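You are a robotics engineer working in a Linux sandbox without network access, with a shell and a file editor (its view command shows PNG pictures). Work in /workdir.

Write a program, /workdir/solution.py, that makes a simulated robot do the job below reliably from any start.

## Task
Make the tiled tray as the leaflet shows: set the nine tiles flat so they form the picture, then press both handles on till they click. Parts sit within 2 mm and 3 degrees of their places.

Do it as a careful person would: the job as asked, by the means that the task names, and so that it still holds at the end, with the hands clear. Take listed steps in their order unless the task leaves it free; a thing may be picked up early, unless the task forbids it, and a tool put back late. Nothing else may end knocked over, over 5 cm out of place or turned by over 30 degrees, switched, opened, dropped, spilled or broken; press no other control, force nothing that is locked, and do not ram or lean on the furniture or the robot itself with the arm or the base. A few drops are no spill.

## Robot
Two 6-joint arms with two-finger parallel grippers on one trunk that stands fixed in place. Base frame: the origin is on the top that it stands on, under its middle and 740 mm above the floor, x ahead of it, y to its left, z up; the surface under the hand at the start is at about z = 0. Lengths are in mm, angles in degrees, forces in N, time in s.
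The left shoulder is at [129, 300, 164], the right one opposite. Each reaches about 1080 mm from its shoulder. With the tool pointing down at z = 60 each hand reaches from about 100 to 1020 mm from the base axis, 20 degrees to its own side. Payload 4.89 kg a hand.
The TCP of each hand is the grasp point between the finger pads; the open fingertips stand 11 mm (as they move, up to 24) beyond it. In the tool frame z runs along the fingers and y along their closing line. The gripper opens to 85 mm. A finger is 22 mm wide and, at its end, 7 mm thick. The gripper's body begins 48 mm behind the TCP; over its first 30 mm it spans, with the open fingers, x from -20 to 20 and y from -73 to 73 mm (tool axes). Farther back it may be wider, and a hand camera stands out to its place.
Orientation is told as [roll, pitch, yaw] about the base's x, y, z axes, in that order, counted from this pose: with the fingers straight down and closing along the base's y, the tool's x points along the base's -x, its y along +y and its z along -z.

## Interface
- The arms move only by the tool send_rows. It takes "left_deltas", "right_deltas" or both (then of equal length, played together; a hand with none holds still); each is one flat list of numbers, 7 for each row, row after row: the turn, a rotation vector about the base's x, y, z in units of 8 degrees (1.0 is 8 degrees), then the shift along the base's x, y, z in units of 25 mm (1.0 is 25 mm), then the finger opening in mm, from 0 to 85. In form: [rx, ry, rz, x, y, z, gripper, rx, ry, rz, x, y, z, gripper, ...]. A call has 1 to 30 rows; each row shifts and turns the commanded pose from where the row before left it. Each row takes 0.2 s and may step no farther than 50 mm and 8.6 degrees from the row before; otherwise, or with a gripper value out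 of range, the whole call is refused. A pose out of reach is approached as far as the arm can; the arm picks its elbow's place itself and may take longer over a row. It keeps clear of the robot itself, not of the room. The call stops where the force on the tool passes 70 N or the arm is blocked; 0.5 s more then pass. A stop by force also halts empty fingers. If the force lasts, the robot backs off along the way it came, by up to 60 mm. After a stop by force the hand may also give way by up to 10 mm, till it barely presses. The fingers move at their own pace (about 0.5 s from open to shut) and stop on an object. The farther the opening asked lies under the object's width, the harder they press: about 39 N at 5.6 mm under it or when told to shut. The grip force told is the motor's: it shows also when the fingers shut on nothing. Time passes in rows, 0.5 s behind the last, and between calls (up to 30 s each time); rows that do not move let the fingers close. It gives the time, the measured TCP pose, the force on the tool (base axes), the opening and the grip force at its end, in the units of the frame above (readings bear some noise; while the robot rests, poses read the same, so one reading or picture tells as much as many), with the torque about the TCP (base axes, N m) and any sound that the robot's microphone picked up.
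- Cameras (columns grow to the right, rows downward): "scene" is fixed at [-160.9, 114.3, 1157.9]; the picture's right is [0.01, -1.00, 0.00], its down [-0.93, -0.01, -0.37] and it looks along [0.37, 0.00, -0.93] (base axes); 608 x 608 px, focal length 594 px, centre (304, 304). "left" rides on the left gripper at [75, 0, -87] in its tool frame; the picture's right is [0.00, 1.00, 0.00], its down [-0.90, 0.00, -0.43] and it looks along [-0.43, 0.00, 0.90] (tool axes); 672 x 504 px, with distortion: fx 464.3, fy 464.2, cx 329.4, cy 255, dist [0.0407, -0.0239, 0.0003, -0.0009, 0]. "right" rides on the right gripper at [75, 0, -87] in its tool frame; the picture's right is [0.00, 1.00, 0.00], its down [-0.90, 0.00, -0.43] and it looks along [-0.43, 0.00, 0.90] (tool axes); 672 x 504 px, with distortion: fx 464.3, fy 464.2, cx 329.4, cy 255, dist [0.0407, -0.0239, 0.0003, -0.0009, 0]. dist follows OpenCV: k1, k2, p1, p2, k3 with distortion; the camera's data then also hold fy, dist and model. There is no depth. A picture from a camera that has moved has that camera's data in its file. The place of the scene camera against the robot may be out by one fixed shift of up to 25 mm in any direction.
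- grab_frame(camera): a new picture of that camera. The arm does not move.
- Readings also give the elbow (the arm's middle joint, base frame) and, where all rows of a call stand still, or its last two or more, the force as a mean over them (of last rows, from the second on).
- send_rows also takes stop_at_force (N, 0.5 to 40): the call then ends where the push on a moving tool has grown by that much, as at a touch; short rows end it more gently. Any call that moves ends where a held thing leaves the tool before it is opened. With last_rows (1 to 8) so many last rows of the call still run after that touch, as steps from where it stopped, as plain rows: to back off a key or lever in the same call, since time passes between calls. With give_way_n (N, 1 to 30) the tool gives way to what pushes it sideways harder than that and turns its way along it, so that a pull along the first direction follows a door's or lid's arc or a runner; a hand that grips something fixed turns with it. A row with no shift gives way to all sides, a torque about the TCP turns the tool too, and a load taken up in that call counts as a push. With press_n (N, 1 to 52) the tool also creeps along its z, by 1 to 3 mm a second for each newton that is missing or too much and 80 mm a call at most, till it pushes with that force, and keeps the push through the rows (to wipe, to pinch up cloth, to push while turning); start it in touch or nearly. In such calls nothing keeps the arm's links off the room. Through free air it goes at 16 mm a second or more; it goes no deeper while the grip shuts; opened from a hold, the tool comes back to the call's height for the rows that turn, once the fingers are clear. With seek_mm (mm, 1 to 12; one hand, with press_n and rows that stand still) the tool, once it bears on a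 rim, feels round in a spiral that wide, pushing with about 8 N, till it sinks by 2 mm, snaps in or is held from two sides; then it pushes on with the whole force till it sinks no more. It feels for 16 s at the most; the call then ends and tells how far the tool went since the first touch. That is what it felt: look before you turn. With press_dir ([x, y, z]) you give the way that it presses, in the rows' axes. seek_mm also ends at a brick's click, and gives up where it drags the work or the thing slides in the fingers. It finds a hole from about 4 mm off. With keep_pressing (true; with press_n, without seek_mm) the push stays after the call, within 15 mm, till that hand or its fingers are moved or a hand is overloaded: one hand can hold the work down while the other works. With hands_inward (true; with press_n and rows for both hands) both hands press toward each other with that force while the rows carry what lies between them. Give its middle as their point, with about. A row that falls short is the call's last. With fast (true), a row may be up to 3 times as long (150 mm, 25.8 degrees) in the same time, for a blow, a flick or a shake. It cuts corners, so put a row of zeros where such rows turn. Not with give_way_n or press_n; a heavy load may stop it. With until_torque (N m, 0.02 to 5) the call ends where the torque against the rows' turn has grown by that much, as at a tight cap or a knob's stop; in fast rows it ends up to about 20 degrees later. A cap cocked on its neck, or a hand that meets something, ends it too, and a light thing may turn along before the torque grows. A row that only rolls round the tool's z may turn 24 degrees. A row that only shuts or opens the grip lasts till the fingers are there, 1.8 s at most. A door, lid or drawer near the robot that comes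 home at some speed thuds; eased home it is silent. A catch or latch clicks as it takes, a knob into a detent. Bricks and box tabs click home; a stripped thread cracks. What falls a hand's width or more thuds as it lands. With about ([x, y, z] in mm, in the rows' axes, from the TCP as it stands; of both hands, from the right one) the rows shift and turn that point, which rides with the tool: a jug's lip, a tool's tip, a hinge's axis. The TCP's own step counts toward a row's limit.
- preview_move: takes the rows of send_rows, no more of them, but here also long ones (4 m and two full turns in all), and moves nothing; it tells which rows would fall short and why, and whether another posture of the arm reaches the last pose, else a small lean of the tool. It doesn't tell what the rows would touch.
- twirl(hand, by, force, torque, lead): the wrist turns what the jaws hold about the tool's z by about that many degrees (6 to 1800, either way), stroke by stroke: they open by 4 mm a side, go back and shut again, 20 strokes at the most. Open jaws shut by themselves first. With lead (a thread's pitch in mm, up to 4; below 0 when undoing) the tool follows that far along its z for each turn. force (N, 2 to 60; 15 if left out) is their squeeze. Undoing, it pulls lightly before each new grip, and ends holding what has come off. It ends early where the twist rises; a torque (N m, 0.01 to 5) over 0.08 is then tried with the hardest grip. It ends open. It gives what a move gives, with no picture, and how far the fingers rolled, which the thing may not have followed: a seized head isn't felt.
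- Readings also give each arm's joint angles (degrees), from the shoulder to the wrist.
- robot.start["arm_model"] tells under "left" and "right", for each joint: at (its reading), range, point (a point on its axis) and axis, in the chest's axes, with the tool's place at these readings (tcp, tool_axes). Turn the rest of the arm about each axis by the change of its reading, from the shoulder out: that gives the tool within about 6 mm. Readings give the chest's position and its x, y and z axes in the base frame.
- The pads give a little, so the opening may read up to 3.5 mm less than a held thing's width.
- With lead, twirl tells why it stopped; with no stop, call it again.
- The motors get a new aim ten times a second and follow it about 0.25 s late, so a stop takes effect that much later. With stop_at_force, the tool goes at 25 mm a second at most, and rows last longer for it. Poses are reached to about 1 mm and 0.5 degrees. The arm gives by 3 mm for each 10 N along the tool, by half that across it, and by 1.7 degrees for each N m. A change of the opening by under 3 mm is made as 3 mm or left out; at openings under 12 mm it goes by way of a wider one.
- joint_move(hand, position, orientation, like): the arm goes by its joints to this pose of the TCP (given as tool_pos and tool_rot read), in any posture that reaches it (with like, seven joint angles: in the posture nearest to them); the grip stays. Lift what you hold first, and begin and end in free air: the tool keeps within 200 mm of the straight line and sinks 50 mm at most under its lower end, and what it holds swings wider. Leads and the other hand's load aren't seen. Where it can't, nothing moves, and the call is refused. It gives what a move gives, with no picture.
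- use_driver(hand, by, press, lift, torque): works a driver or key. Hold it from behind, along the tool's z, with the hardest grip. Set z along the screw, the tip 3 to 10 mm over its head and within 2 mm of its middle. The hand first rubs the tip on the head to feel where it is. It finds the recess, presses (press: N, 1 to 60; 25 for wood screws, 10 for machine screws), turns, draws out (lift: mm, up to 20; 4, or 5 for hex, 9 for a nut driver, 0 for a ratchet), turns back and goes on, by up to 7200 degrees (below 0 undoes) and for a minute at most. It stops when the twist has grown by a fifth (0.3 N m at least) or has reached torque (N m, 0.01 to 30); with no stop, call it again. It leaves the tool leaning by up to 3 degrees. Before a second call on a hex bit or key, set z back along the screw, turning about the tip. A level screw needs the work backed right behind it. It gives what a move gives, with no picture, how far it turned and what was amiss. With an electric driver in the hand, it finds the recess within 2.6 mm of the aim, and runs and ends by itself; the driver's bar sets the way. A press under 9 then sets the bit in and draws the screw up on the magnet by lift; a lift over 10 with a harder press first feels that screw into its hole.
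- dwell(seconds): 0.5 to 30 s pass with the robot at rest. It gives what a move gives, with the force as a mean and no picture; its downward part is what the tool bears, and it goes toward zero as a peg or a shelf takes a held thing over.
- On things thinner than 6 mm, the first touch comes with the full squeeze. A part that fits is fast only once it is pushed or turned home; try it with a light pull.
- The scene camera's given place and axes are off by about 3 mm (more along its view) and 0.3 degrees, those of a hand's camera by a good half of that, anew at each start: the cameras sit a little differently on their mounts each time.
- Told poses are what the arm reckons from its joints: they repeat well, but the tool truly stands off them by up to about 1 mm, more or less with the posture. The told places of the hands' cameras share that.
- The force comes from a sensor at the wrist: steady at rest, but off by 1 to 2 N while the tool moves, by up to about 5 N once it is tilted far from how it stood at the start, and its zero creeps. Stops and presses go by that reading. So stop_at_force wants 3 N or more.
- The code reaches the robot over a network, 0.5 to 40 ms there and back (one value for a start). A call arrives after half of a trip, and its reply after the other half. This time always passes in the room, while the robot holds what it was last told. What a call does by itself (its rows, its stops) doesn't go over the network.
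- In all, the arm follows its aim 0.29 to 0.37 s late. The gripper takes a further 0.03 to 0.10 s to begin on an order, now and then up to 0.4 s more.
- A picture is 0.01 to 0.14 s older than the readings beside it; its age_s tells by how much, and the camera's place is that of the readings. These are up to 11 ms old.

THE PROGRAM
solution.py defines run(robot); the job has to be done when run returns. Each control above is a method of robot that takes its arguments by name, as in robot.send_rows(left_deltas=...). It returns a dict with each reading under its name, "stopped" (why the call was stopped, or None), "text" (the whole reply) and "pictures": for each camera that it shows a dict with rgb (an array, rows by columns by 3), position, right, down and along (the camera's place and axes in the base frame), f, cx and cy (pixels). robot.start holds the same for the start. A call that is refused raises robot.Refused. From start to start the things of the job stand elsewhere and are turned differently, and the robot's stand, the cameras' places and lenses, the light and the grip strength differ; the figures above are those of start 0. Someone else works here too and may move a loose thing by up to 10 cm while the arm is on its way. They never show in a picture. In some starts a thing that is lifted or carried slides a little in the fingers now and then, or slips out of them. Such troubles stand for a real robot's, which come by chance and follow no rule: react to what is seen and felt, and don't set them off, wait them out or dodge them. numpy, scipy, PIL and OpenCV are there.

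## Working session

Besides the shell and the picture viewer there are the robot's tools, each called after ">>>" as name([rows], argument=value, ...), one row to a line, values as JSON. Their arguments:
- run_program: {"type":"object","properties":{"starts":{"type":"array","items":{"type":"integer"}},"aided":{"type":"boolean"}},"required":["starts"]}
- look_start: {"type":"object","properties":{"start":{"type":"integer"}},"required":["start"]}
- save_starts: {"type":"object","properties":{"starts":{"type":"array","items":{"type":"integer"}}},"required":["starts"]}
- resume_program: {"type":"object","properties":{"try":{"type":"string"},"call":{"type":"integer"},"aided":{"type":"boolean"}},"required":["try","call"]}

Start 0 reads:
t: 0.0
left_tool_pos: [577.6, 562.9, 266.9]
left_tool_rot: [0.0, 0.0, 0.0]
left_force: [0.0, 0.0, 0.0]
left_wrist_torque: [0.0, 0.0, 0.0]
left_finger_gap: 85.1
left_grip_force: 0.1
left_joint angles: [-29.9, 4.8, 0.0, 96.7, 101.6, 90.0, -29.9]
left_elbow: [94.9, 432.1, 588.1]
right_tool_pos: [474.7, -15.7, 300.6]
right_tool_rot: [0.0, 0.0, 0.0]
right_force: [0.0, 0.0, 0.0]
right_wrist_torque: [0.0, 0.0, 0.0]
right_finger_gap: 85.1
right_grip_force: 0.1
right_joint angles: [30.9, 10.0, 0.0, 85.9, 95.9, 90.0, 30.9]
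right_elbow: [119.1, -375.9, 582.8]
chest position: [-0.1, -0.1, 163.9]
chest axes: [[1.0, 0.0, 0.0], [0.0, 1.0, 0.0], [0.0, 0.0, 1.0]]
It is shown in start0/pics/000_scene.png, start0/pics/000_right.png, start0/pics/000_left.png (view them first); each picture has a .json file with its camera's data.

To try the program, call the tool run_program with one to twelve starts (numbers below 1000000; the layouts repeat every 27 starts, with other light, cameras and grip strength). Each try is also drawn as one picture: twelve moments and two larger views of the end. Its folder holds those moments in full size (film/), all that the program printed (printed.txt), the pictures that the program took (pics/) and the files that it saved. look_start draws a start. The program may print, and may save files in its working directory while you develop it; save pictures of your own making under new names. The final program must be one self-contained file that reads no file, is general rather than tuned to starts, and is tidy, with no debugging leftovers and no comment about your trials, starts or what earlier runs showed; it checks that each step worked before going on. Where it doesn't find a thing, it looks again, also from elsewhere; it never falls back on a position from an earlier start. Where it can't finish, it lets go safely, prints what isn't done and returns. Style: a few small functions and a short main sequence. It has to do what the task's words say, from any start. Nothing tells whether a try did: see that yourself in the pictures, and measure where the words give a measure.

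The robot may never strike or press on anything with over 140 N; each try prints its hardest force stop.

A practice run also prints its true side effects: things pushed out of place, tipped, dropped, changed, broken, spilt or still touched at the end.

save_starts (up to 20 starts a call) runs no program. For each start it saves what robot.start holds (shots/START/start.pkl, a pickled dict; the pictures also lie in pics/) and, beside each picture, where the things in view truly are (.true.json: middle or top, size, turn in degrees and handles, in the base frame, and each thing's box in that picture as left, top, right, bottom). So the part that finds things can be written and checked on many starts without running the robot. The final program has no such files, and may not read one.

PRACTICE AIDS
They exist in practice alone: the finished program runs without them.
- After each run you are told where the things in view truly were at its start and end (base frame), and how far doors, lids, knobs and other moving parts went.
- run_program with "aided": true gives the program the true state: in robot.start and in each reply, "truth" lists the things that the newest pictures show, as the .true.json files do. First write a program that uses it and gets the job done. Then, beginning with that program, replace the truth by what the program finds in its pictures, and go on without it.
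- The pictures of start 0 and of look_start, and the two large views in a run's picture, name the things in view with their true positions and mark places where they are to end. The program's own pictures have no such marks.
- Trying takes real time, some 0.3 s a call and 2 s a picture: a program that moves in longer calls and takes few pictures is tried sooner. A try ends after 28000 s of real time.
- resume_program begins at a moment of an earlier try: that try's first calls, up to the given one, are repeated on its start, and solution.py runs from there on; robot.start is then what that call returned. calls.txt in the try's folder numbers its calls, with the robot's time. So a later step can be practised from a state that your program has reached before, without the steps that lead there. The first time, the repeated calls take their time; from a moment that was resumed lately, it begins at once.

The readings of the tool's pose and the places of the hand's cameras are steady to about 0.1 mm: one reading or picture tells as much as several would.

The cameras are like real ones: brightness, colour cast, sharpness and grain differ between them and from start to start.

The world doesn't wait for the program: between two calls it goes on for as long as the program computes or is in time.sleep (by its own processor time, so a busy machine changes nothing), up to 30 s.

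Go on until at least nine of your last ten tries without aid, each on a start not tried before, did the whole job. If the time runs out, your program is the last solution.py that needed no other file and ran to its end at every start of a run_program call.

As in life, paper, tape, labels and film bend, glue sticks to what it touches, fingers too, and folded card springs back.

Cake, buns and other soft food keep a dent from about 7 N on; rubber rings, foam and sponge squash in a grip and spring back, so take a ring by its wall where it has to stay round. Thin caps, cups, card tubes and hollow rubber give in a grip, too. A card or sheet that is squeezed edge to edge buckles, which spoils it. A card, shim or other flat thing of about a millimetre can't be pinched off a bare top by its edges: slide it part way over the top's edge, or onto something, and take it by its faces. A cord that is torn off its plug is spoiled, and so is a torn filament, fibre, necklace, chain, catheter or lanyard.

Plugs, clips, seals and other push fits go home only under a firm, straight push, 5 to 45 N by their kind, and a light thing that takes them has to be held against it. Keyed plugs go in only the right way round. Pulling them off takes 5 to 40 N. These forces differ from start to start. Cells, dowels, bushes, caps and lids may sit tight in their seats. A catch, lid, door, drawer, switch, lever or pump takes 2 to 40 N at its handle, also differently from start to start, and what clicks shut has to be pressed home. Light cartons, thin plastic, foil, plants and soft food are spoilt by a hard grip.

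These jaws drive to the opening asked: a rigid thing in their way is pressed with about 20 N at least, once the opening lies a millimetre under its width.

```bash
cd /workdir; ls -laR . | head -50; cat start0/pics/*.json
```

```text
.:
total 16
drwxr-xr-x  4 agent agent 4096 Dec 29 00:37 .
drwxr-xr-x 22 root  root  4096 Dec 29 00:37 ..
drwxr-xr-x  2 agent agent 4096 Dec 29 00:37 pics
drwxr-xr-x  3 agent agent 4096 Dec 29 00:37 start0

./pics:
total 8
drwxr-xr-x 2 agent agent 4096 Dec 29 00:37 .
drwxr-xr-x 4 agent agent 4096 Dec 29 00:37 ..

./start0:
total 12
drwxr-xr-x 3 agent agent 4096 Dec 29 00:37 .
drwxr-xr-x 4 agent agent 4096 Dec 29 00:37 ..
drwxr-xr-x 2 agent agent 4096 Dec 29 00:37 pics

./start0/pics:
total 1264
drwxr-xr-x 2 agent agent   4096 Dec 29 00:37 .
drwxr-xr-x 3 agent agent   4096 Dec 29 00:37 ..
-rw-r--r-- 1 agent agent    272 Jan  1  1970 000_left.json
-rw-r--r-- 1 agent agent 324744 Jan  1  1970 000_left.png
-rw-r--r-- 1 agent agent    273 Jan  1  1970 000_right.json
-rw-r--r-- 1 agent agent 387182 Jan  1  1970 000_right.png
-rw-r--r-- 1 agent agent    193 Jan  1  1970 000_scene.json
-rw-r--r-- 1 agent agent 554241 Jan  1  1970 000_scene.png
{"position": [503.1, 564.4, 353.9], "right": [-0.001, 1.0, -0.0014], "down": [0.9019, 0.0016, 0.4319], "along": [0.4319, -0.0009, -0.9019], "f": 464.3, "cx": 329.4, "cy": 255.0, "fy": 464.2, "dist": [0.0407, -0.0239, 0.0003, -0.0009, 0], "model": "radial", "age_s": 0.021}{"position": [400.7, -15.9, 387.3], "right": [-0.0006, 1.0, -0.0019], "down": [0.9023, 0.0012, 0.4311], "along": [0.4311, -0.0014, -0.9023], "f": 464.3, "cx": 329.4, "cy": 255.0, "fy": 464.2, "dist": [0.0407, -0.0239, 0.0003, -0.0009, 0], "model": "radial", "age_s": 0.037}{"position": [-160.9, 114.3, 1157.9], "right": [0.006, -1.0, 0.0], "down":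 [-0.9284, -0.0056, -0.3715], "along": [0.3715, 0.0022, -0.9284], "f": 594.1, "cx": 304.0, "cy": 304.0, "age_s": 0.047}
```

View /workdir/start0/pics/000_scene.png

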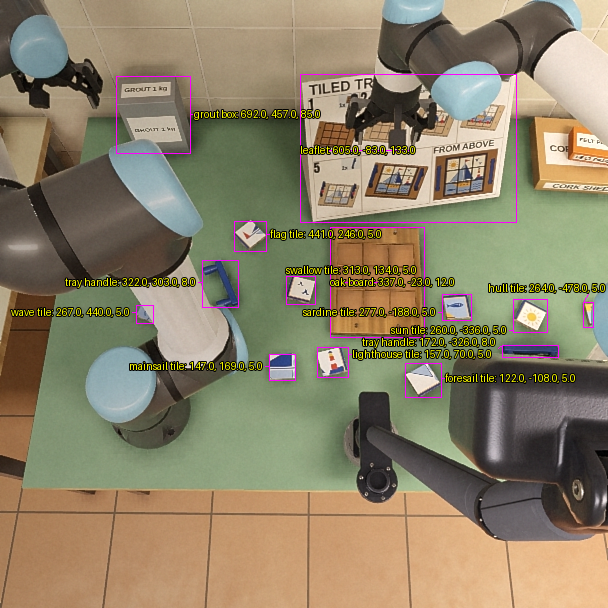

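View /workdir/start0/pics/000_right.png

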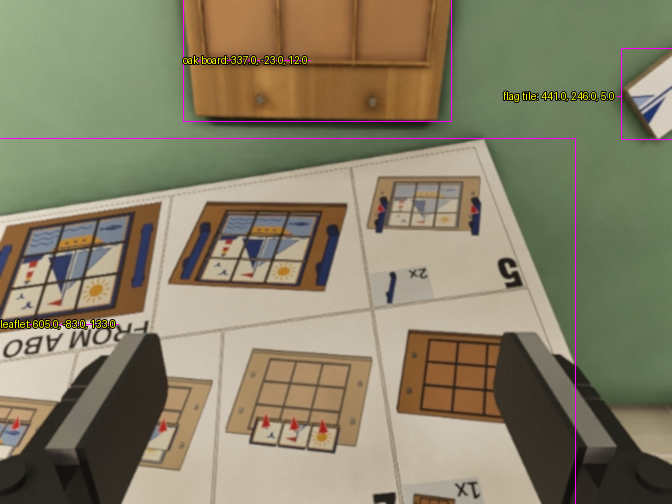

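View /workdir/start0/pics/000_left.png

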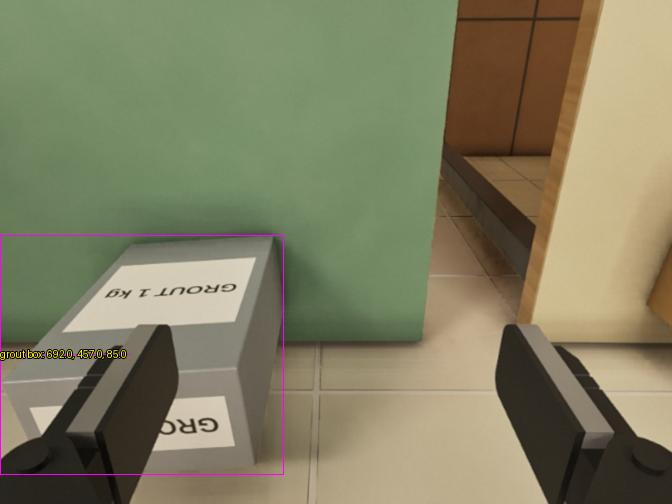

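>>> save_starts(starts=[0,1,2,3,4,5,6,7,8,9,10,11,12,13])

```text
shots/0: start.pkl, pics/000_scene.true.json, pics/000_right.true.json, pics/000_left.true.json
shots/1: start.pkl, pics/000_scene.true.json, pics/000_right.true.json, pics/000_left.true.json
shots/2: start.pkl, pics/000_scene.true.json, pics/000_right.true.json, pics/000_left.true.json
shots/3: start.pkl, pics/000_scene.true.json, pics/000_right.true.json, pics/000_left.true.json
shots/4: start.pkl, pics/000_scene.true.json, pics/000_right.true.json, pics/000_left.true.json
shots/5: start.pkl, pics/000_scene.true.json, pics/000_right.true.json, pics/000_left.true.json
shots/6: start.pkl, pics/000_scene.true.json, pics/000_right.true.json, pics/000_left.true.json
shots/7: start.pkl, pics/000_scene.true.json, pics/000_right.true.json, pics/000_left.true.json
shots/8: start.pkl, pics/000_scene.true.json, pics/000_right.true.json, pics/000_left.true.json
shots/9: start.pkl, pics/000_scene.true.json, pics/000_right.true.json, pics/000_left.true.json
shots/10: start.pkl, pics/000_scene.true.json, pics/000_right.true.json, pics/000_left.true.json
shots/11: start.pkl, pics/000_scene.true.json, pics/000_right.true.json, pics/000_left.true.json
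shots/12: start.pkl, pics/000_scene.true.json, pics/000_right.true.json, pics/000_left.true.json
shots/13: start.pkl, pics/000_scene.true.json, pics/000_right.true.json, pics/000_left.true.json
```

```bash
cd /workdir; nproc; free -g; python3 -c "import cv2, scipy, numpy, sys; print(cv2.__version__, scipy.__version__, numpy.__version__, sys.version)"; pip list 2>/dev/null
```

```text
2
               total        used        free      shared  buff/cache   available
Mem:               3           0           3           0           0           3
Swap:              0           0           0
4.12.0 1.16.1 2.3.5 3.13.15 (main, Aug  5 2026, 12:25:43) [GCC 15.3.0]
```

```bash
cd /workdir; ls -R shots/0; cat shots/0/pics/000_scene.true.json; echo; python3 -c "
import pickle
d=pickle.load(open('shots/0/start.pkl','rb'))
for k,v in d.items():
    if k=='pictures':
        for c,p in v.items(): print(c,{a:(b if a!='rgb' else b.shape) for a,b in p.items()})
    else: print(k,':',v)
"
```

```text
shots/0:
pics
start.pkl

shots/0/pics:
000_left.json
000_left.png
000_left.true.json
000_right.json
000_right.png
000_right.true.json
000_scene.json
000_scene.png
000_scene.true.json
{"time_s": 0.0, "things": [{"name": "oak board", "centre": [337.0, -23.0, 12.0], "size": [244.0, 188.0, 24.0], "yaw": 179.0, "tilt": 0, "foot_top_z": [0.0, 24.0], "box": [330, 227, 424, 337]}, {"name": "sun tile", "centre": [260.0, -336.0, 5.0], "size": [50.0, 50.0, 10.0], "yaw": -121.0, "tilt": 0, "foot_top_z": [0.0, 10.0], "box": [513, 299, 547, 332]}, {"name": "flag tile", "centre": [441.0, 246.0, 5.0], "size": [50.0, 50.0, 10.0], "yaw": 43.0, "tilt": 0, "foot_top_z": [0.0, 10.0], "box": [234, 221, 266, 251]}, {"name": "swallow tile", "centre": [313.0, 134.0, 5.0], "size": [50.0, 50.0, 10.0], "yaw": 76.0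, "tilt": 0, "foot_top_z": [0.0, 10.0], "box": [286, 276, 315, 304]}, {"name": "foresail tile", "centre": [122.0, -108.0, 5.0], "size": [50.0, 50.0, 10.0], "yaw": 29.0, "tilt": 0, "foot_top_z": [0.0, 10.0], "box": [405, 363, 441, 397]}, {"name": "mainsail tile", "centre": [147.0, 169.0, 5.0], "size": [50.0, 50.0, 10.0], "yaw": 3.0, "tilt": 0, "foot_top_z": [0.0, 10.0], "box": [269, 354, 295, 380]}, {"name": "lighthouse tile", "centre": [157.0, 70.0, 5.0], "size": [50.0, 50.0, 10.0], "yaw": -75.0, "tilt": 0, "foot_top_z": [0.0, 10.0], "box": [317, 347, 348, 377]}, {"name": "sardine tile", "centre": [277.0, -188.0, 5.0], "size": [50.0, 50.0, 10.0], "yaw": 95.0, "tilt": 0, "foot_top_z": [0.0, 10.0], "box": [442, 294, 471, 320]}, {"name": "hull tile", "centre": [264.0, -478.0, 5.0], "size": [50.0, 50.0, 10.0], "yaw": -86.0, "tilt": 0, "foot_top_z": [0.0, 10.0], "box": [583, 302, 593, 327]}, {"name": "wave tile", "centre": [267.0, 440.0, 5.0], "size": [50.0, 50.0, 10.0], "yaw": -18.0, "tilt": 0, "foot_top_z": [0.0, 10.0], "box": [136, 305, 153, 323]}, {"name": "tray handle", "centre": [322.0, 303.0, 8.0], "size": [18.0, 108.0, 42.0], "yaw": -66.0, "tilt": 94, "foot_top_z": [-2.0, 19.0], "box": [202, 260, 238, 307]}, {"name": "tray handle", "centre": [172.0, -326.0, 8.0], "size": [18.0, 108.0, 42.0], "yaw": -1.0, "tilt": 94, "foot_top_z": [-2.0, 19.0], "box": [502, 345, 558, 357]}, {"name": "grout box", "centre": [692.0, 457.0, 85.0], "size": [120.0, 70.0, 170.0], "yaw": -86.0, "tilt": 0, "foot_top_z": [0.0, 170.0], "box": [116, 76, 190, 153]}, {"name": "leaflet", "centre": [605.0, -83.0, 133.0], "size": [420.0, 193.0, 265.0], "yaw": -81.0, "tilt": 0, "foot_top_z": [0.0, 265.0], "box": [300, 74, 516, 222]}]}
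stopped : None
text : t: 0.0
left_tool_pos: [577.6, 562.9, 266.9]
left_tool_rot: [0.0, 0.0, 0.0]
left_force: [0.0, 0.0, 0.0]
left_wrist_torque: [0.0, 0.0, 0.0]
left_finger_gap: 85.1
left_grip_force: 0.1
left_joint angles: [-29.9, 4.8, 0.0, 96.7, 101.6, 90.0, -29.9]
left_elbow: [94.9, 432.1, 588.1]
right_tool_pos: [474.7, -15.7, 300.6]
right_tool_rot: [0.0, 0.0, 0.0]
right_force: [0.0, 0.0, 0.0]
right_wrist_torque: [0.0, 0.0, 0.0]
right_finger_gap: 85.1
right_grip_force: 0.1
right_joint angles: [30.9, 10.0, 0.0, 85.9, 95.9, 90.0, 30.9]
right_elbow: [119.1, -375.9, 582.8]
chest position: [-0.1, -0.1, 163.9]
chest axes: [[1.0, 0.0, 0.0], [0.0, 1.0, 0.0], [0.0, 0.0, 1.0]]
t : 0.0
left_tool_pos : [577.6, 562.9, 266.9]
left_tool_rot : [0.0, 0.0, 0.0]
left_force : [0.0, 0.0, 0.0]
left_wrist_torque : [0.0, 0.0, 0.0]
left_finger_gap : 85.1
left_grip_force : 0.1
left_joint angles : [-29.9, 4.8, 0.0, 96.7, 101.6, 90.0, -29.9]
left_elbow : [94.9, 432.1, 588.1]
right_tool_pos : [474.7, -15.7, 300.6]
right_tool_rot : [0.0, 0.0, 0.0]
right_force : [0.0, 0.0, 0.0]
right_wrist_torque : [0.0, 0.0, 0.0]
right_finger_gap : 85.1
right_grip_force : 0.1
right_joint angles : [30.9, 10.0, 0.0, 85.9, 95.9, 90.0, 30.9]
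right_elbow : [119.1, -375.9, 582.8]
chest position : [-0.1, -0.1, 163.9]
chest axes : [[1.0, 0.0, 0.0], [0.0, 1.0, 0.0], [0.0, 0.0, 1.0]]
scene {'position': array([-160.9,  114.3, 1157.9]), 'right': array([ 0.006, -1.   ,  0.   ]), 'down': array([-0.9284, -0.0056, -0.3715]), 'along': array([ 0.3715,  0.0022, -0.9284]), 'f': 594.1, 'cx': 304.0, 'cy': 304.0, 'age_s': 0.047, 'rgb': (608, 608, 3)}
right {'position': array([400.7, -15.9, 387.3]), 'right': array([-6.0e-04,  1.0e+00, -1.9e-03]), 'down': array([0.9023, 0.0012, 0.4311]), 'along': array([ 0.4311, -0.0014, -0.9023]), 'f': 464.3, 'cx': 329.4, 'cy': 255.0, 'fy': 464.2, 'dist': array([ 0.0407, -0.0239,  0.0003, -0.0009,  0.    ]), 'model': 'radial', 'age_s': 0.037, 'rgb': (504, 672, 3)}
left {'position': array([503.1, 564.4, 353.9]), 'right': array([-0.001 ,  1.    , -0.0014]), 'down': array([0.9019, 0.0016, 0.4319]), 'along': array([ 4.319e-01, -9.000e-04, -9.019e-01]), 'f': 464.3, 'cx': 329.4, 'cy': 255.0, 'fy': 464.2, 'dist': array([ 0.0407, -0.0239,  0.0003, -0.0009,  0.    ]), 'model': 'radial', 'age_s': 0.021, 'rgb': (504, 672, 3)}
arm_model : {'left': {'at': [-29.91, 4.85, 0.0, 96.72, 101.58, 89.98, -29.91], 'range': [[-170.0, 170.0], [-95.0, 112.0], [0.0, 0.0], [2.0, 164.0], [-66.0, 273.0], [-170.0, 170.0], [-175.0, 175.0]], 'point': [[60.0, 420.0, 0.0], [128.8, 300.4, 0.0], [128.8, 300.4, 0.0], [94.6, 431.8, 423.5], [427.5, 623.3, 344.9], [490.8, 513.2, 344.9], [577.6, 563.1, 245.0]], 'axis': [[0.0, 0.0, -1.0], [-0.4986, 0.8668, 0.0], [0.0, 0.0, 0.0], [-0.4986, 0.8668, 0.0], [0.4986, -0.8668, 0.0], [0.8668, 0.4986, 0.0004], [-0.0005, 0.0, 1.0]], 'slides': [False, False, False, False, False, False, False], 'tcp': [577.6, 563.1, 102.9], 'tool_axes': [[-1.0, 0.0001, -0.0005], [0.0001, 1.0, 0.0], [0.0005, 0.0, -1.0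]]}, 'right': {'at': [30.9, 9.95, 0.0, 85.91, 95.86, 90.0, 30.93], 'range': [[-170.0, 170.0], [-95.0, 112.0], [0.0, 0.0], [2.0, 164.0], [-66.0, 273.0], [-170.0, 170.0], [-175.0, 175.0]], 'point': [[60.0, -420.0, 0.0], [-10.9, -301.6, 0.0], [-10.9, -301.6, 0.0], [119.4, -376.3, 418.6], [454.1, -176.0, 378.6], [388.8, -67.1, 378.6], [474.6, -15.7, 278.6]], 'axis': [[0.0, 0.0, 1.0], [-0.5135, 0.8581, 0.0], [0.0, 0.0, 0.0], [-0.5135, 0.8581, 0.0], [0.5135, -0.8581, 0.0], [-0.8581, -0.5135, 0.0001], [0.0, -0.0001, -1.0]], 'slides': [False, False, False, False, False, False, False], 'tcp': [474.6, -15.7, 136.6], 'tool_axes': [[-1.0, 0.0006, 0.0], [0.0006, 1.0, -0.0001], [0.0, -0.0001, -1.0]]}}
```

```bash
cd /workdir; python3 -c "
import cv2, numpy as np
for n,r in enumerate([range(0,6),range(6,12)]):
    ims=[cv2.imread(f'shots/{i}/pics/000_scene.png') for i in r]
    cv2.imwrite(f'pics/m{n}.png',np.vstack([np.hstack(ims[:3]),np.hstack(ims[3:])]))
"
```

```text
(no output)
```

View /workdir/pics/m0.png

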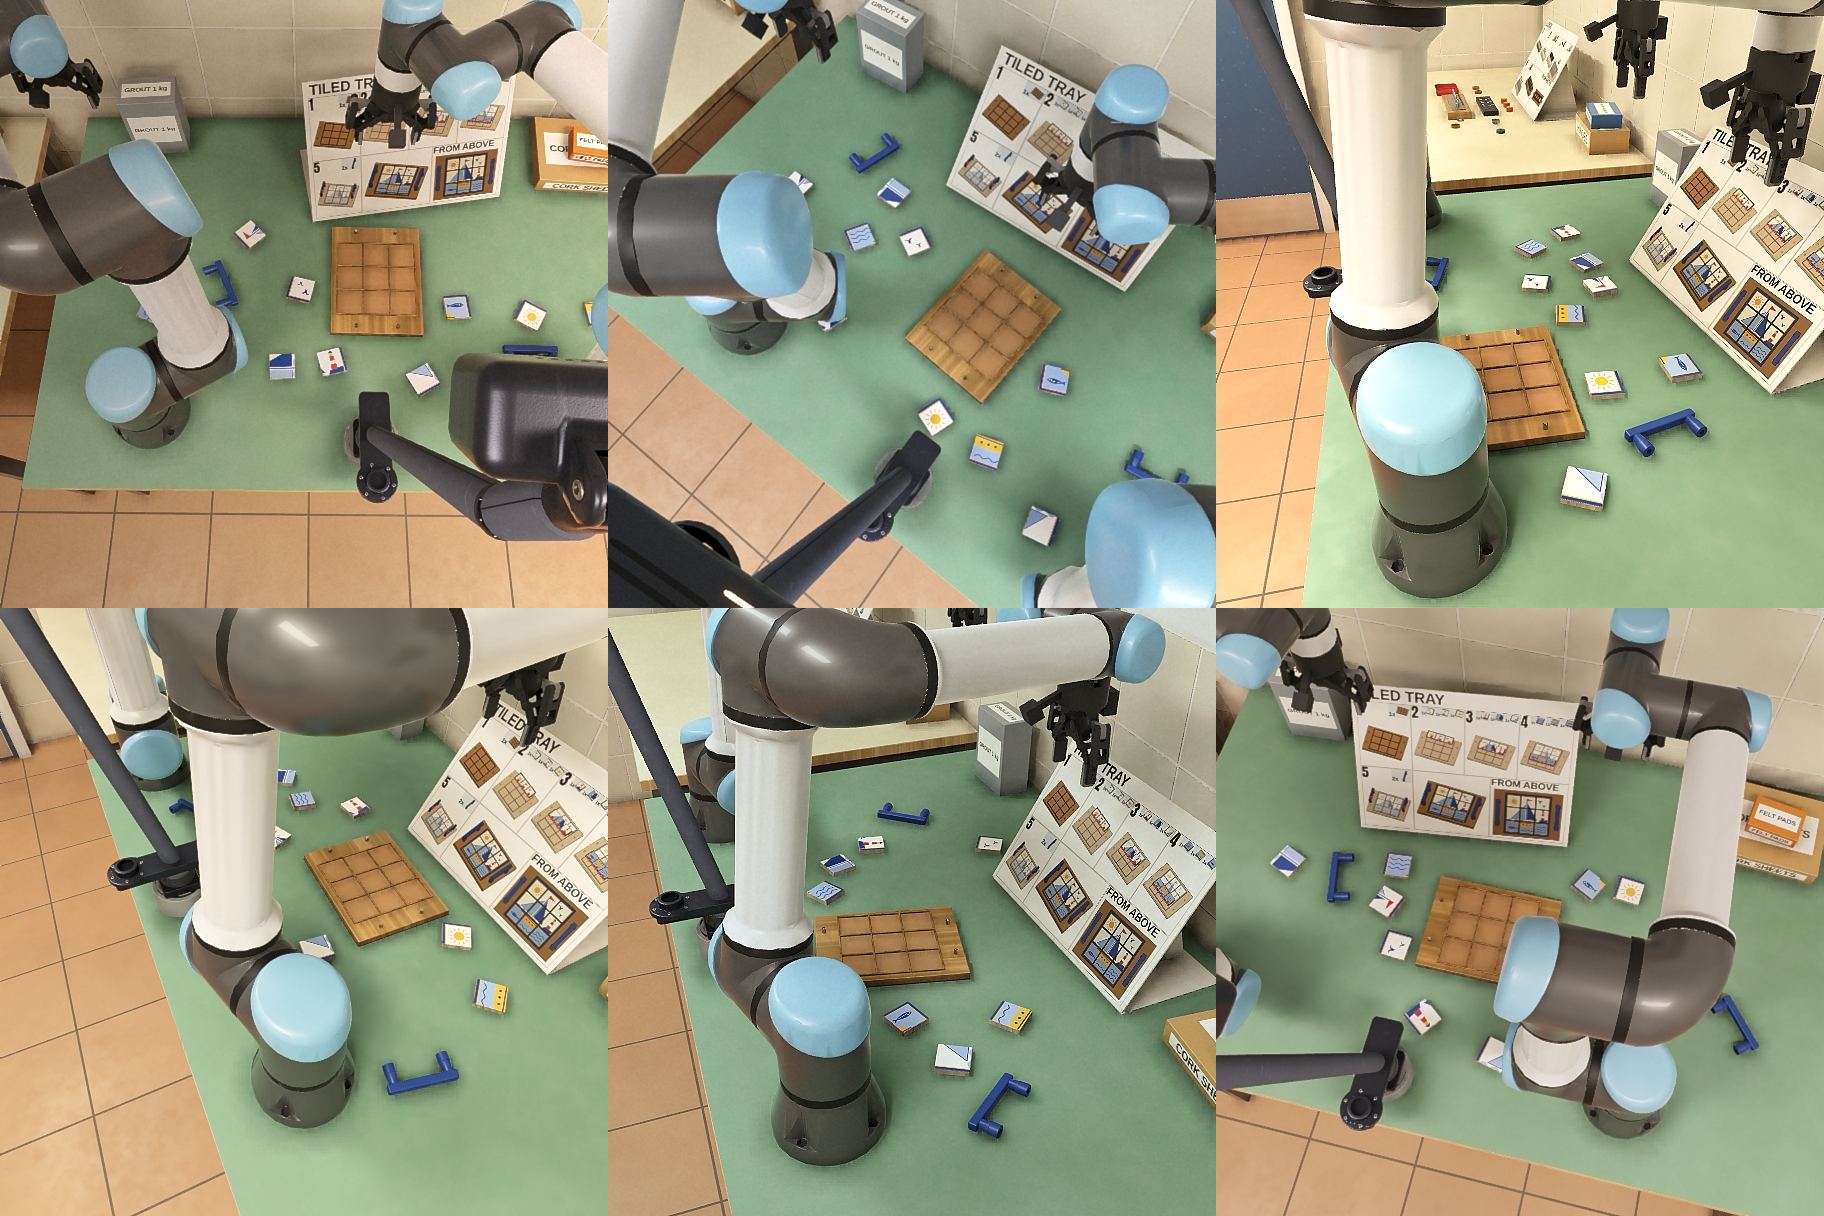

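View /workdir/pics/m1.png

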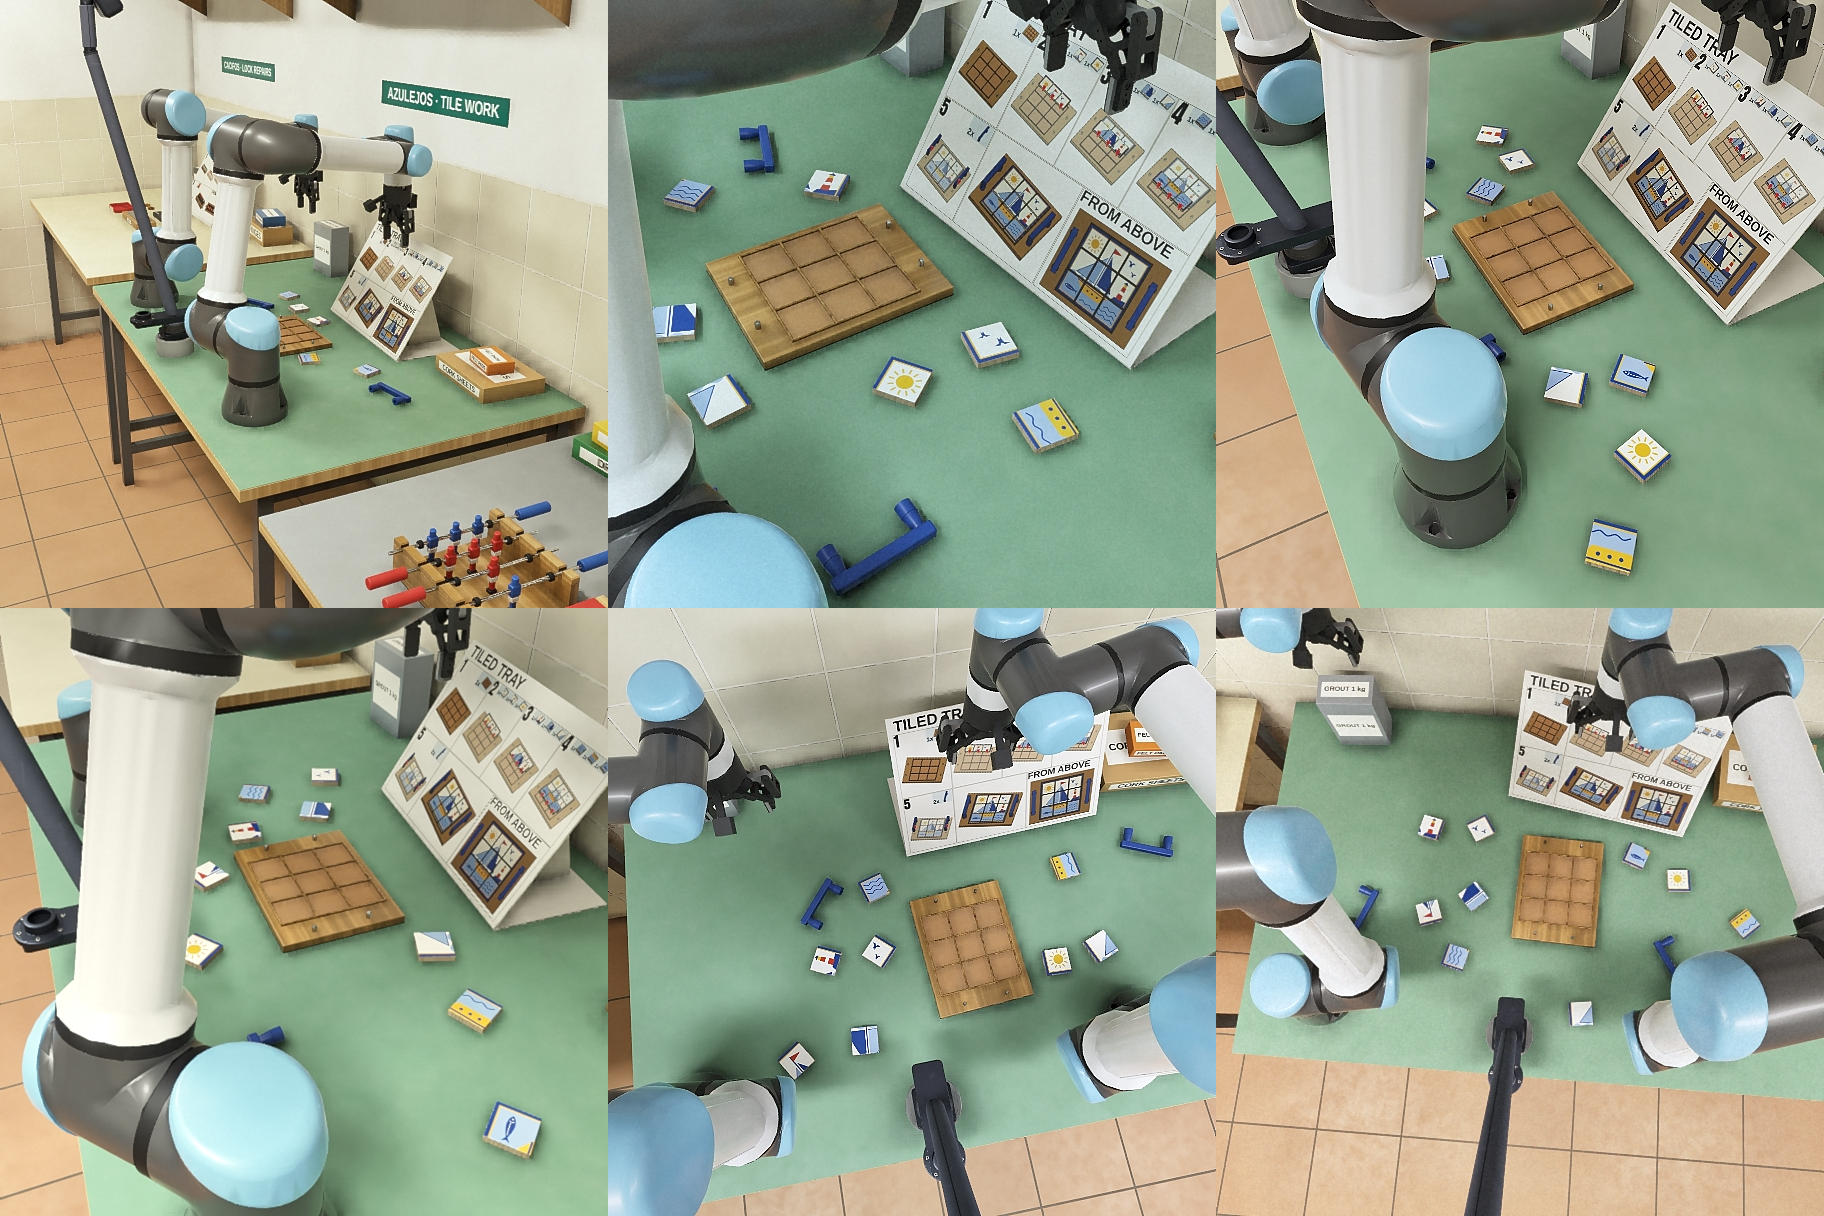

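>>> save_starts(starts=[14,15,16,17,18,19,20,21,22,23,24,25,26,27,28,29])

```text
shots/14: start.pkl, pics/000_scene.true.json, pics/000_right.true.json, pics/000_left.true.json
shots/15: start.pkl, pics/000_scene.true.json, pics/000_right.true.json, pics/000_left.true.json
shots/16: start.pkl, pics/000_scene.true.json, pics/000_right.true.json, pics/000_left.true.json
shots/17: start.pkl, pics/000_scene.true.json, pics/000_right.true.json, pics/000_left.true.json
shots/18: start.pkl, pics/000_scene.true.json, pics/000_right.true.json, pics/000_left.true.json
shots/19: start.pkl, pics/000_scene.true.json, pics/000_right.true.json, pics/000_left.true.json
shots/20: start.pkl, pics/000_scene.true.json, pics/000_right.true.json, pics/000_left.true.json
shots/21: start.pkl, pics/000_scene.true.json, pics/000_right.true.json, pics/000_left.true.json
shots/22: start.pkl, pics/000_scene.true.json, pics/000_right.true.json, pics/000_left.true.json
shots/23: start.pkl, pics/000_scene.true.json, pics/000_right.true.json, pics/000_left.true.json
shots/24: start.pkl, pics/000_scene.true.json, pics/000_right.true.json, pics/000_left.true.json
shots/25: start.pkl, pics/000_scene.true.json, pics/000_right.true.json, pics/000_left.true.json
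shots/26: start.pkl, pics/000_scene.true.json, pics/000_right.true.json, pics/000_left.true.json
shots/27: start.pkl, pics/000_scene.true.json, pics/000_right.true.json, pics/000_left.true.json
shots/28: start.pkl, pics/000_scene.true.json, pics/000_right.true.json, pics/000_left.true.json
shots/29: start.pkl, pics/000_scene.true.json, pics/000_right.true.json, pics/000_left.true.json
```

```bash
cd /workdir; cat > lay.py <<'E'
import json,pickle,glob,numpy as np
for s in range(30):
    th={}
    for c in ['scene','left','right']:
        for t in json.load(open(f'shots/{s}/pics/000_{c}.true.json'))['things']:
            th[(t['name'],tuple(t['centre']))]=t
    d=pickle.load(open(f'shots/{s}/start.pkl','rb'))
    b=[t for t in th.values() if t['name']=='oak board']
    l=[t for t in th.values() if t['name']=='leaflet']
    h=[t for t in th.values() if t['name']=='tray handle']
    T=np.array([t['centre'] for t in th.values() if t['name'].endswith('tile')])
    f=lambda t:(int(t['centre'][0]),int(t['centre'][1]),int(t['centre'][2]),int(t['yaw']))
    print(s,'B',[f(t) for t in b],'L',[f(t) for t in l],'H',[f(t) for t in h],len(T),T.min(0)[:2],T.max(0)[:2], 'arms',np.round(d['left_tool_pos']).astype(int),np.round(d['right_tool_pos']).astype(int), d['left_tool_rot'][2], d['right_tool_rot'][2])
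    o=[(t['name'],)+f(t) for t in th.values() if not t['name'].endswith('tile') and t['name'] not in('oak board','leaflet','tray handle')]
    print('    ',o, d['arm_model']['left']['point'][0], d['arm_model']['right']['point'][0], d['chest position'])
E
python3 lay.py
```

```text
0 B [(337, -23, 12, 179)] L [(605, -83, 133, -81)] H [(322, 303, 8, -66), (172, -326, 8, -1)] 9 [ 122. -478.] [441. 440.] arms [578 563 267] [475 -16 301] 0.0 0.0
     [('grout box', 692, 457, 85, -86)] [60.0, 420.0, 0.0] [60.0, -420.0, 0.0] [-0.1, -0.1, 163.9]
1 B [(320, 50, 12, 175)] L [(630, 80, 133, -88)] H [(495, 455, 8, -106), (275, -352, 8, -171)] 9 [  80. -235.] [443. 535.] arms [446 546 304] [474  23 252] 0.0 0.0
     [('grout box', 692, 557, 85, -86)] [60.0, 420.0, 0.0] [60.0, -420.0, 0.0] [0.1, -0.0, 164.2]
2 B [(172, -192, 12, -92)] L [(616, -71, 133, -81)] H [(94, 149, 8, -17), (371, -335, 8, 102)] 9 [ 237. -398.] [447. 267.] arms [505 244 316] [ 542 -145  298] 0.0 0.0
     [('grout box', 692, 357, 85, -86)] [60.0, 420.0, 0.0] [60.0, -420.0, 0.0] [0.0, 0.3, 164.1]
3 B [(345, -124, 12, -91)] L [(597, -218, 133, -88)] H [(88, 228, 8, 29), (216, -490, 8, -102)] 7 [ 178. -426.] [426. 268.] arms [512 228 291] [ 540 -150  310] 0.2 0.1
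     [('grout box', 692, 357, 85, -86)] [60.0, 420.0, 0.0] [60.0, -420.0, 0.0] [-0.1, -0.0, 164.0]
4 B [(252, -97, 12, -13)] L [(618, -157, 133, -86)] H [(429, 327, 8, -129), (282, -480, 8, 128)] 7 [ 194. -378.] [550. 232.] arms [588 399 335] [ 545 -130  306] 0.0 0.0
     [('grout box', 692, 407, 85, -86)] [60.0, 420.0, 0.0] [60.0, -420.0, 0.0] [0.1, 0.2, 164.0]
5 B [(302, -116, 12, -90)] L [(589, 0, 133, -83)] H [(349, 200, 8, 102), (229, -593, 8, -52)] 8 [  77. -359.] [452. 314.] arms [525 199 331] [ 547 -279  332] 0.0 -0.1
     [('grout box', 692, 357, 85, -86), ('felt pad box', 642, -611, 55, -100)] [60.0, 420.0, 0.0] [60.0, -420.0, 0.0] [-0.1, 0.1, 164.1]
6 B [(297, -32, 12, -90)] L [(601, -108, 133, -93)] H [(327, 234, 8, 30), (376, -480, 8, 11)] 5 [ 295. -340.] [452. 271.] arms [586 430 245] [ 578 -150  278] 0.0 0.1
     [('grout box', 692, 457, 85, -86), ('felt pad box', 642, -511, 55, -100), ('cork sheet box', 642, -503, 20, -94)] [60.0, 420.0, 0.0] [60.0, -420.0, 0.0] [0.0, 0.1, 163.9]
7 B [(329, 21, 12, 179)] L [(621, -54, 133, -83)] H [(362, 321, 8, -18), (208, -324, 8, -86)] 7 [ 143. -291.] [438. 268.] arms [663 413 238] [ 543 -141  294] -0.1 0.0
     [('grout box', 692, 457, 85, -86)] [60.0, 420.0, 0.0] [60.0, -420.0, 0.0] [0.1, -0.0, 164.0]
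8 B [(323, -123, 12, -88)] L [(593, -150, 133, -89)] H [(209, 166, 8, 116), (139, -260, 8, 99)] 9 [ 159. -564.] [398. 201.] arms [532 313 305] [ 584 -188  308] 0.0 0.0
     [('grout box', 692, 357, 85, -86)] [60.0, 420.0, 0.0] [60.0, -420.0, 0.0] [-0.1, 0.2, 163.9]
9 B [(310, 78, 12, -90)] L [(622, 99, 133, -93)] H [(146, -230, 8, -176)] 9 [ 106. -399.] [455. 391.] arms [454 534 324] [467  82 334] 0.0 0.0
     [('grout box', 692, 557, 85, -86)] [60.0, 420.0, 0.0] [60.0, -420.0, 0.0] [0.0, -0.0, 164.0]
10 B [(277, -131, 12, 4)] L [(599, -249, 133, -87)] H [(421, 146, 8, 51), (427, -549, 8, 156)] 8 [ 124. -388.] [437. 238.] arms [514 224 272] [ 532 -178  295] 0.0 0.0
     [('grout box', 692, 357, 85, -86)] [60.0, 420.0, 0.0] [60.0, -420.0, 0.0] [-0.1, 0.2, 164.1]
11 B [(328, -84, 12, 178)] L [(609, -175, 133, -100)] H [(250, 362, 8, -111), (189, -351, 8, 122)] 9 [  55. -509.] [463. 222.] arms [677 393 292] [ 546 -133  323] 0.0 -0.1
     [('grout box', 692, 407, 85, -86)] [60.0, 420.0, 0.0] [60.0, -420.0, 0.0] [-0.2, 0.3, 164.0]
12 B [(329, 193, 12, -93)] L [(613, 136, 133, -96)] H [(179, 506, 21, -76), (101, -83, 8, -8)] 9 [ 108. -324.] [444. 574.] arms [407 465 278] [ 653 -282  272] 0.0 0.0
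     [('felt pad box', 642, -311, 55, -100), ('cork sheet box', 642, -303, 20, -94), ('grout box', 692, 657, 85, -86)] [60.0, 420.0, 0.0] [60.0, -420.0, 0.0] [-0.1, -0.2, 164.1]
13 B [(340, 50, 12, -93)] L [(591, 17, 133, -97)] H [(420, 462, 8, 116), (318, -342, 8, -10)] 8 [  45. -290.] [372. 291.] arms [484 551 328] [561   9 313] 0.0 0.0
     [('grout box', 692, 557, 85, -86)] [60.0, 420.0, 0.0] [60.0, -420.0, 0.0] [-0.1, -0.0, 164.1]
14 B [(233, -129, 12, 0)] L [(610, -148, 133, -88)] H [(257, -544, 8, 56)] 9 [ 102. -431.] [457. 273.] arms [534 173 306] [ 568 -295  320] 0.1 0.0
     [('grout box', 692, 358, 85, -86), ('felt pad box', 642, -610, 55, -100), ('cork sheet box', 642, -602, 20, -94)] [60.0, 420.0, 0.0] [60.0, -420.0, 0.0] [-0.0, -0.2, 164.1]
15 B [(297, -32, 12, -90)] L [(610, 50, 133, -91)] H [(160, 273, 8, -145), (273, -413, 8, -58)] 8 [  74. -303.] [454. 357.] arms [545 413 335] [ 579 -144  325] -0.1 0.0
     [('grout box', 692, 457, 85, -86)] [60.0, 420.0, 0.0] [60.0, -420.0, 0.0] [-0.0, -0.1, 164.0]
16 B [(291, 59, 12, -89)] L [(600, 85, 133, -90)] H [(58, 278, 8, -155), (451, -264, 8, -51)] 8 [ 148. -186.] [439. 459.] arms [476 608 262] [474  20 280] 0.0 0.0
     [('grout box', 692, 557, 85, -86)] [60.0, 420.0, 0.0] [60.0, -420.0, 0.0] [0.1, -0.1, 164.1]
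17 B [(191, -79, 12, -88)] L [(507, -17, 133, -87)] H [(316, 218, 8, 137), (9, -288, 8, 171)] 9 [ -14. -520.] [351. 229.] arms [491 272 298] [ 456 -131  250] 0.0 0.0
     [('grout box', 592, 407, 85, -86)] [60.0, 420.0, 0.0] [60.0, -420.0, 0.0] [0.0, -0.2, 164.1]
18 B [(211, -67, 12, 174)] L [(533, -58, 133, -108)] H [(206, 221, 8, 66), (157, -313, 21, -93)] 8 [  16. -500.] [453. 332.] arms [492 492 316] [475   3 323] 0.0 0.0
     [('grout box', 642, 457, 85, -86)] [60.0, 420.0, 0.0] [60.0, -420.0, 0.0] [-0.0, 0.0, 164.0]
19 B [(178, -185, 12, 97)] L [(579, -109, 133, -91)] H [(379, 216, 8, 12), (435, -542, 8, -174)] 9 [ 122. -399.] [420. 229.] arms [535 168 278] [ 612 -378  254] 0.0 0.1
     [('grout box', 692, 308, 85, -86), ('felt pad box', 642, -660, 55, -100), ('cork sheet box', 642, -652, 20, -94)] [60.0, 420.0, 0.0] [60.0, -420.0, 0.0] [-0.0, -0.0, 164.1]
20 B [(274, -141, 12, -90)] L [(556, -276, 133, -94)] H [(377, 147, 8, -99), (117, -292, 8, 8)] 8 [  71. -507.] [378. 276.] arms [548 244 300] [ 521 -210  345] 0.0 0.0
     [('grout box', 642, 307, 85, -86)] [60.0, 420.0, 0.0] [60.0, -420.0, 0.0] [-0.0, -0.0, 164.1]
21 B [(227, -210, 12, -66)] L [(614, -203, 133, -83)] H [(286, 165, 8, 130), (233, -469, 8, 18)] 9 [ 134. -674.] [439. 141.] arms [560  28 248] [ 422 -474  317] 0.1 0.1
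     [('grout box', 692, 308, 85, -86), ('felt pad box', 642, -660, 55, -100), ('cork sheet box', 642, -652, 20, -94)] [60.0, 420.0, 0.0] [60.0, -420.0, 0.0] [-0.0, -0.2, 164.1]
22 B [(209, -72, 12, -3)] L [(572, 96, 133, -87)] H [(405, 31, 8, -174), (447, -391, 8, -7)] 8 [ 165. -455.] [416. 258.] arms [480 396 337] [ 584 -172  341] 0.0 0.0
     [('grout box', 692, 457, 85, -86), ('felt pad box', 642, -511, 55, -100)] [60.0, 420.0, 0.0] [60.0, -420.0, 0.0] [0.0, 0.1, 164.2]
23 B [(264, -120, 12, -97)] L [(624, -187, 133, -95)] H [(343, 282, 8, -16), (398, -456, 8, 143)] 8 [  92. -547.] [453. 300.] arms [613 256 332] [ 700 -348  253] 0.0 0.1
     [('grout box', 692, 358, 85, -86), ('felt pad box', 642, -610, 55, -100), ('cork sheet box', 642, -602, 20, -94)] [60.0, 420.0, 0.0] [60.0, -420.0, 0.0] [-0.1, -0.1, 163.9]
24 B [(297, 67, 12, -90)] L [(601, 109, 133, -93)] H [(301, 369, 8, -152), (443, 3, 8, -11)] 7 [  39. -236.] [450. 393.] arms [443 518 298] [470  68 249] 0.1 0.0
     [('grout box', 692, 557, 85, -86)] [60.0, 420.0, 0.0] [60.0, -420.0, 0.0] [-0.0, -0.0, 164.1]
25 B [(323, -30, 12, -176)] L [(569, 68, 133, -89)] H [(95, 72, 8, -88), (364, -379, 8, 114)] 9 [  58. -434.] [406. 392.] arms [537 604 342] [388  12 335] 0.0 0.0
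     [('grout box', 692, 457, 85, -86), ('door plate box', 667, 934, 90, -100)] [60.0, 420.0, 0.0] [60.0, -420.0, 0.0] [0.1, -0.1, 164.1]
26 B [(290, -43, 12, -89)] L [(599, 31, 133, -85)] H [(345, 306, 8, 178), (308, -423, 8, -10)] 9 [  68. -302.] [401. 327.] arms [620 491 286] [475  -7 268] 0.0 -0.1
     [('grout box', 692, 457, 85, -86)] [60.0, 420.0, 0.0] [60.0, -420.0, 0.0] [0.0, 0.2, 164.1]
27 B [(337, -23, 12, 179)] L [(605, -83, 133, -81)] H [(322, 303, 8, -66), (172, -326, 8, -1)] 9 [ 122. -478.] [441. 440.] arms [515 598 313] [560 -29 243] -0.1 0.0
     [('grout box', 692, 457, 85, -86), ('door plate box', 667, 934, 90, -100)] [60.0, 420.0, 0.0] [60.0, -420.0, 0.0] [0.0, -0.0, 164.1]
28 B [(320, 50, 12, 175)] L [(630, 80, 133, -88)] H [(495, 455, 8, -106)] 9 [  80. -235.] [443. 535.] arms [437 553 324] [471  58 288] 0.0 0.2
     [('grout box', 692, 557, 85, -86)] [60.0, 420.0, 0.0] [60.0, -420.0, 0.0] [-0.1, -0.1, 163.7]
29 B [(172, -192, 12, -92)] L [(616, -71, 133, -81)] H [(371, -335, 8, 102)] 9 [ 237. -398.] [447. 267.] arms [473 302 317] [ 644 -186  256] 0.0 0.0
     [('grout box', 692, 357, 85, -86)] [60.0, 420.0, 0.0] [60.0, -420.0, 0.0] [0.0, 0.0, 163.9]
```

>>> look_start(start=12)

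```text
t: 0.0
left_tool_pos: [406.7, 464.9, 277.6]
left_tool_rot: [0.1, 0.0, 0.0]
left_force: [0.0, 0.0, 0.0]
left_wrist_torque: [0.0, 0.0, 0.0]
left_finger_gap: 85.1
left_grip_force: 0.1
left_joint angles: [-29.8, -23.2, 0.0, 118.3, 95.1, 90.1, -29.8]
left_elbow: [-82.0, 331.0, 555.0]
right_tool_pos: [653.2, -281.7, 271.8]
right_tool_rot: [0.0, -0.1, 0.0]
right_force: [0.0, 0.0, 0.0]
right_wrist_torque: [0.0, 0.0, 0.0]
right_finger_gap: 85.1
right_grip_force: 0.0
right_joint angles: [0.4, 14.5, 0.0, 84.5, 99.1, 90.0, 0.4]
right_elbow: [167.2, -412.0, 575.0]
chest position: [-0.1, -0.2, 164.1]
chest axes: [[1.0, 0.0, 0.0], [0.0, 1.0, 0.0], [0.0, 0.0, 1.0]]
pictures: runs/003_start12/pics/000_scene.png, runs/003_start12/pics/000_right.png, runs/003_start12/pics/000_left.png
```

```bash
cd /workdir; for s in 12 18; do python3 -c "
import json
for t in json.load(open('shots/$s/pics/000_scene.true.json'))['things']:
    if 'handle' in t['name'] or 'board' in t['name']: print(t)
"; done; python3 -c "
import cv2, numpy as np
ims=[cv2.imread(f'shots/{i}/pics/000_scene.png') for i in [12,18,17,22,24,25]]
cv2.imwrite(f'pics/m2.png',np.vstack([np.hstack(ims[:3]),np.hstack(ims[3:])]))
"
```

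```text
{'name': 'oak board', 'centre': [329.0, 193.0, 12.0], 'size': [244.0, 188.0, 24.0], 'yaw': -93.0, 'tilt': 0, 'foot_top_z': [0.0, 24.0], 'box': [205, 259, 334, 364]}
{'name': 'tray handle', 'centre': [179.0, 506.0, 21.0], 'size': [18.0, 108.0, 42.0], 'yaw': -76.0, 'tilt': 0, 'foot_top_z': [0.0, 42.0], 'box': [102, 323, 117, 363]}
{'name': 'tray handle', 'centre': [101.0, -83.0, 8.0], 'size': [18.0, 108.0, 42.0], 'yaw': -8.0, 'tilt': 94, 'foot_top_z': [-2.0, 19.0], 'box': [357, 420, 413, 457]}
{'name': 'oak board', 'centre': [211.0, -67.0, 12.0], 'size': [244.0, 188.0, 24.0], 'yaw': 174.0, 'tilt': 0, 'foot_top_z': [0.0, 24.0], 'box': [349, 289, 462, 424]}
{'name': 'tray handle', 'centre': [206.0, 221.0, 8.0], 'size': [18.0, 108.0, 42.0], 'yaw': 66.0, 'tilt': 94, 'foot_top_z': [-2.0, 19.0], 'box': [252, 311, 291, 363]}
{'name': 'tray handle', 'centre': [157.0, -313.0, 21.0], 'size': [18.0, 108.0, 42.0], 'yaw': -93.0, 'tilt': 0, 'foot_top_z': [0.0, 42.0], 'box': [517, 370, 537, 425]}
```

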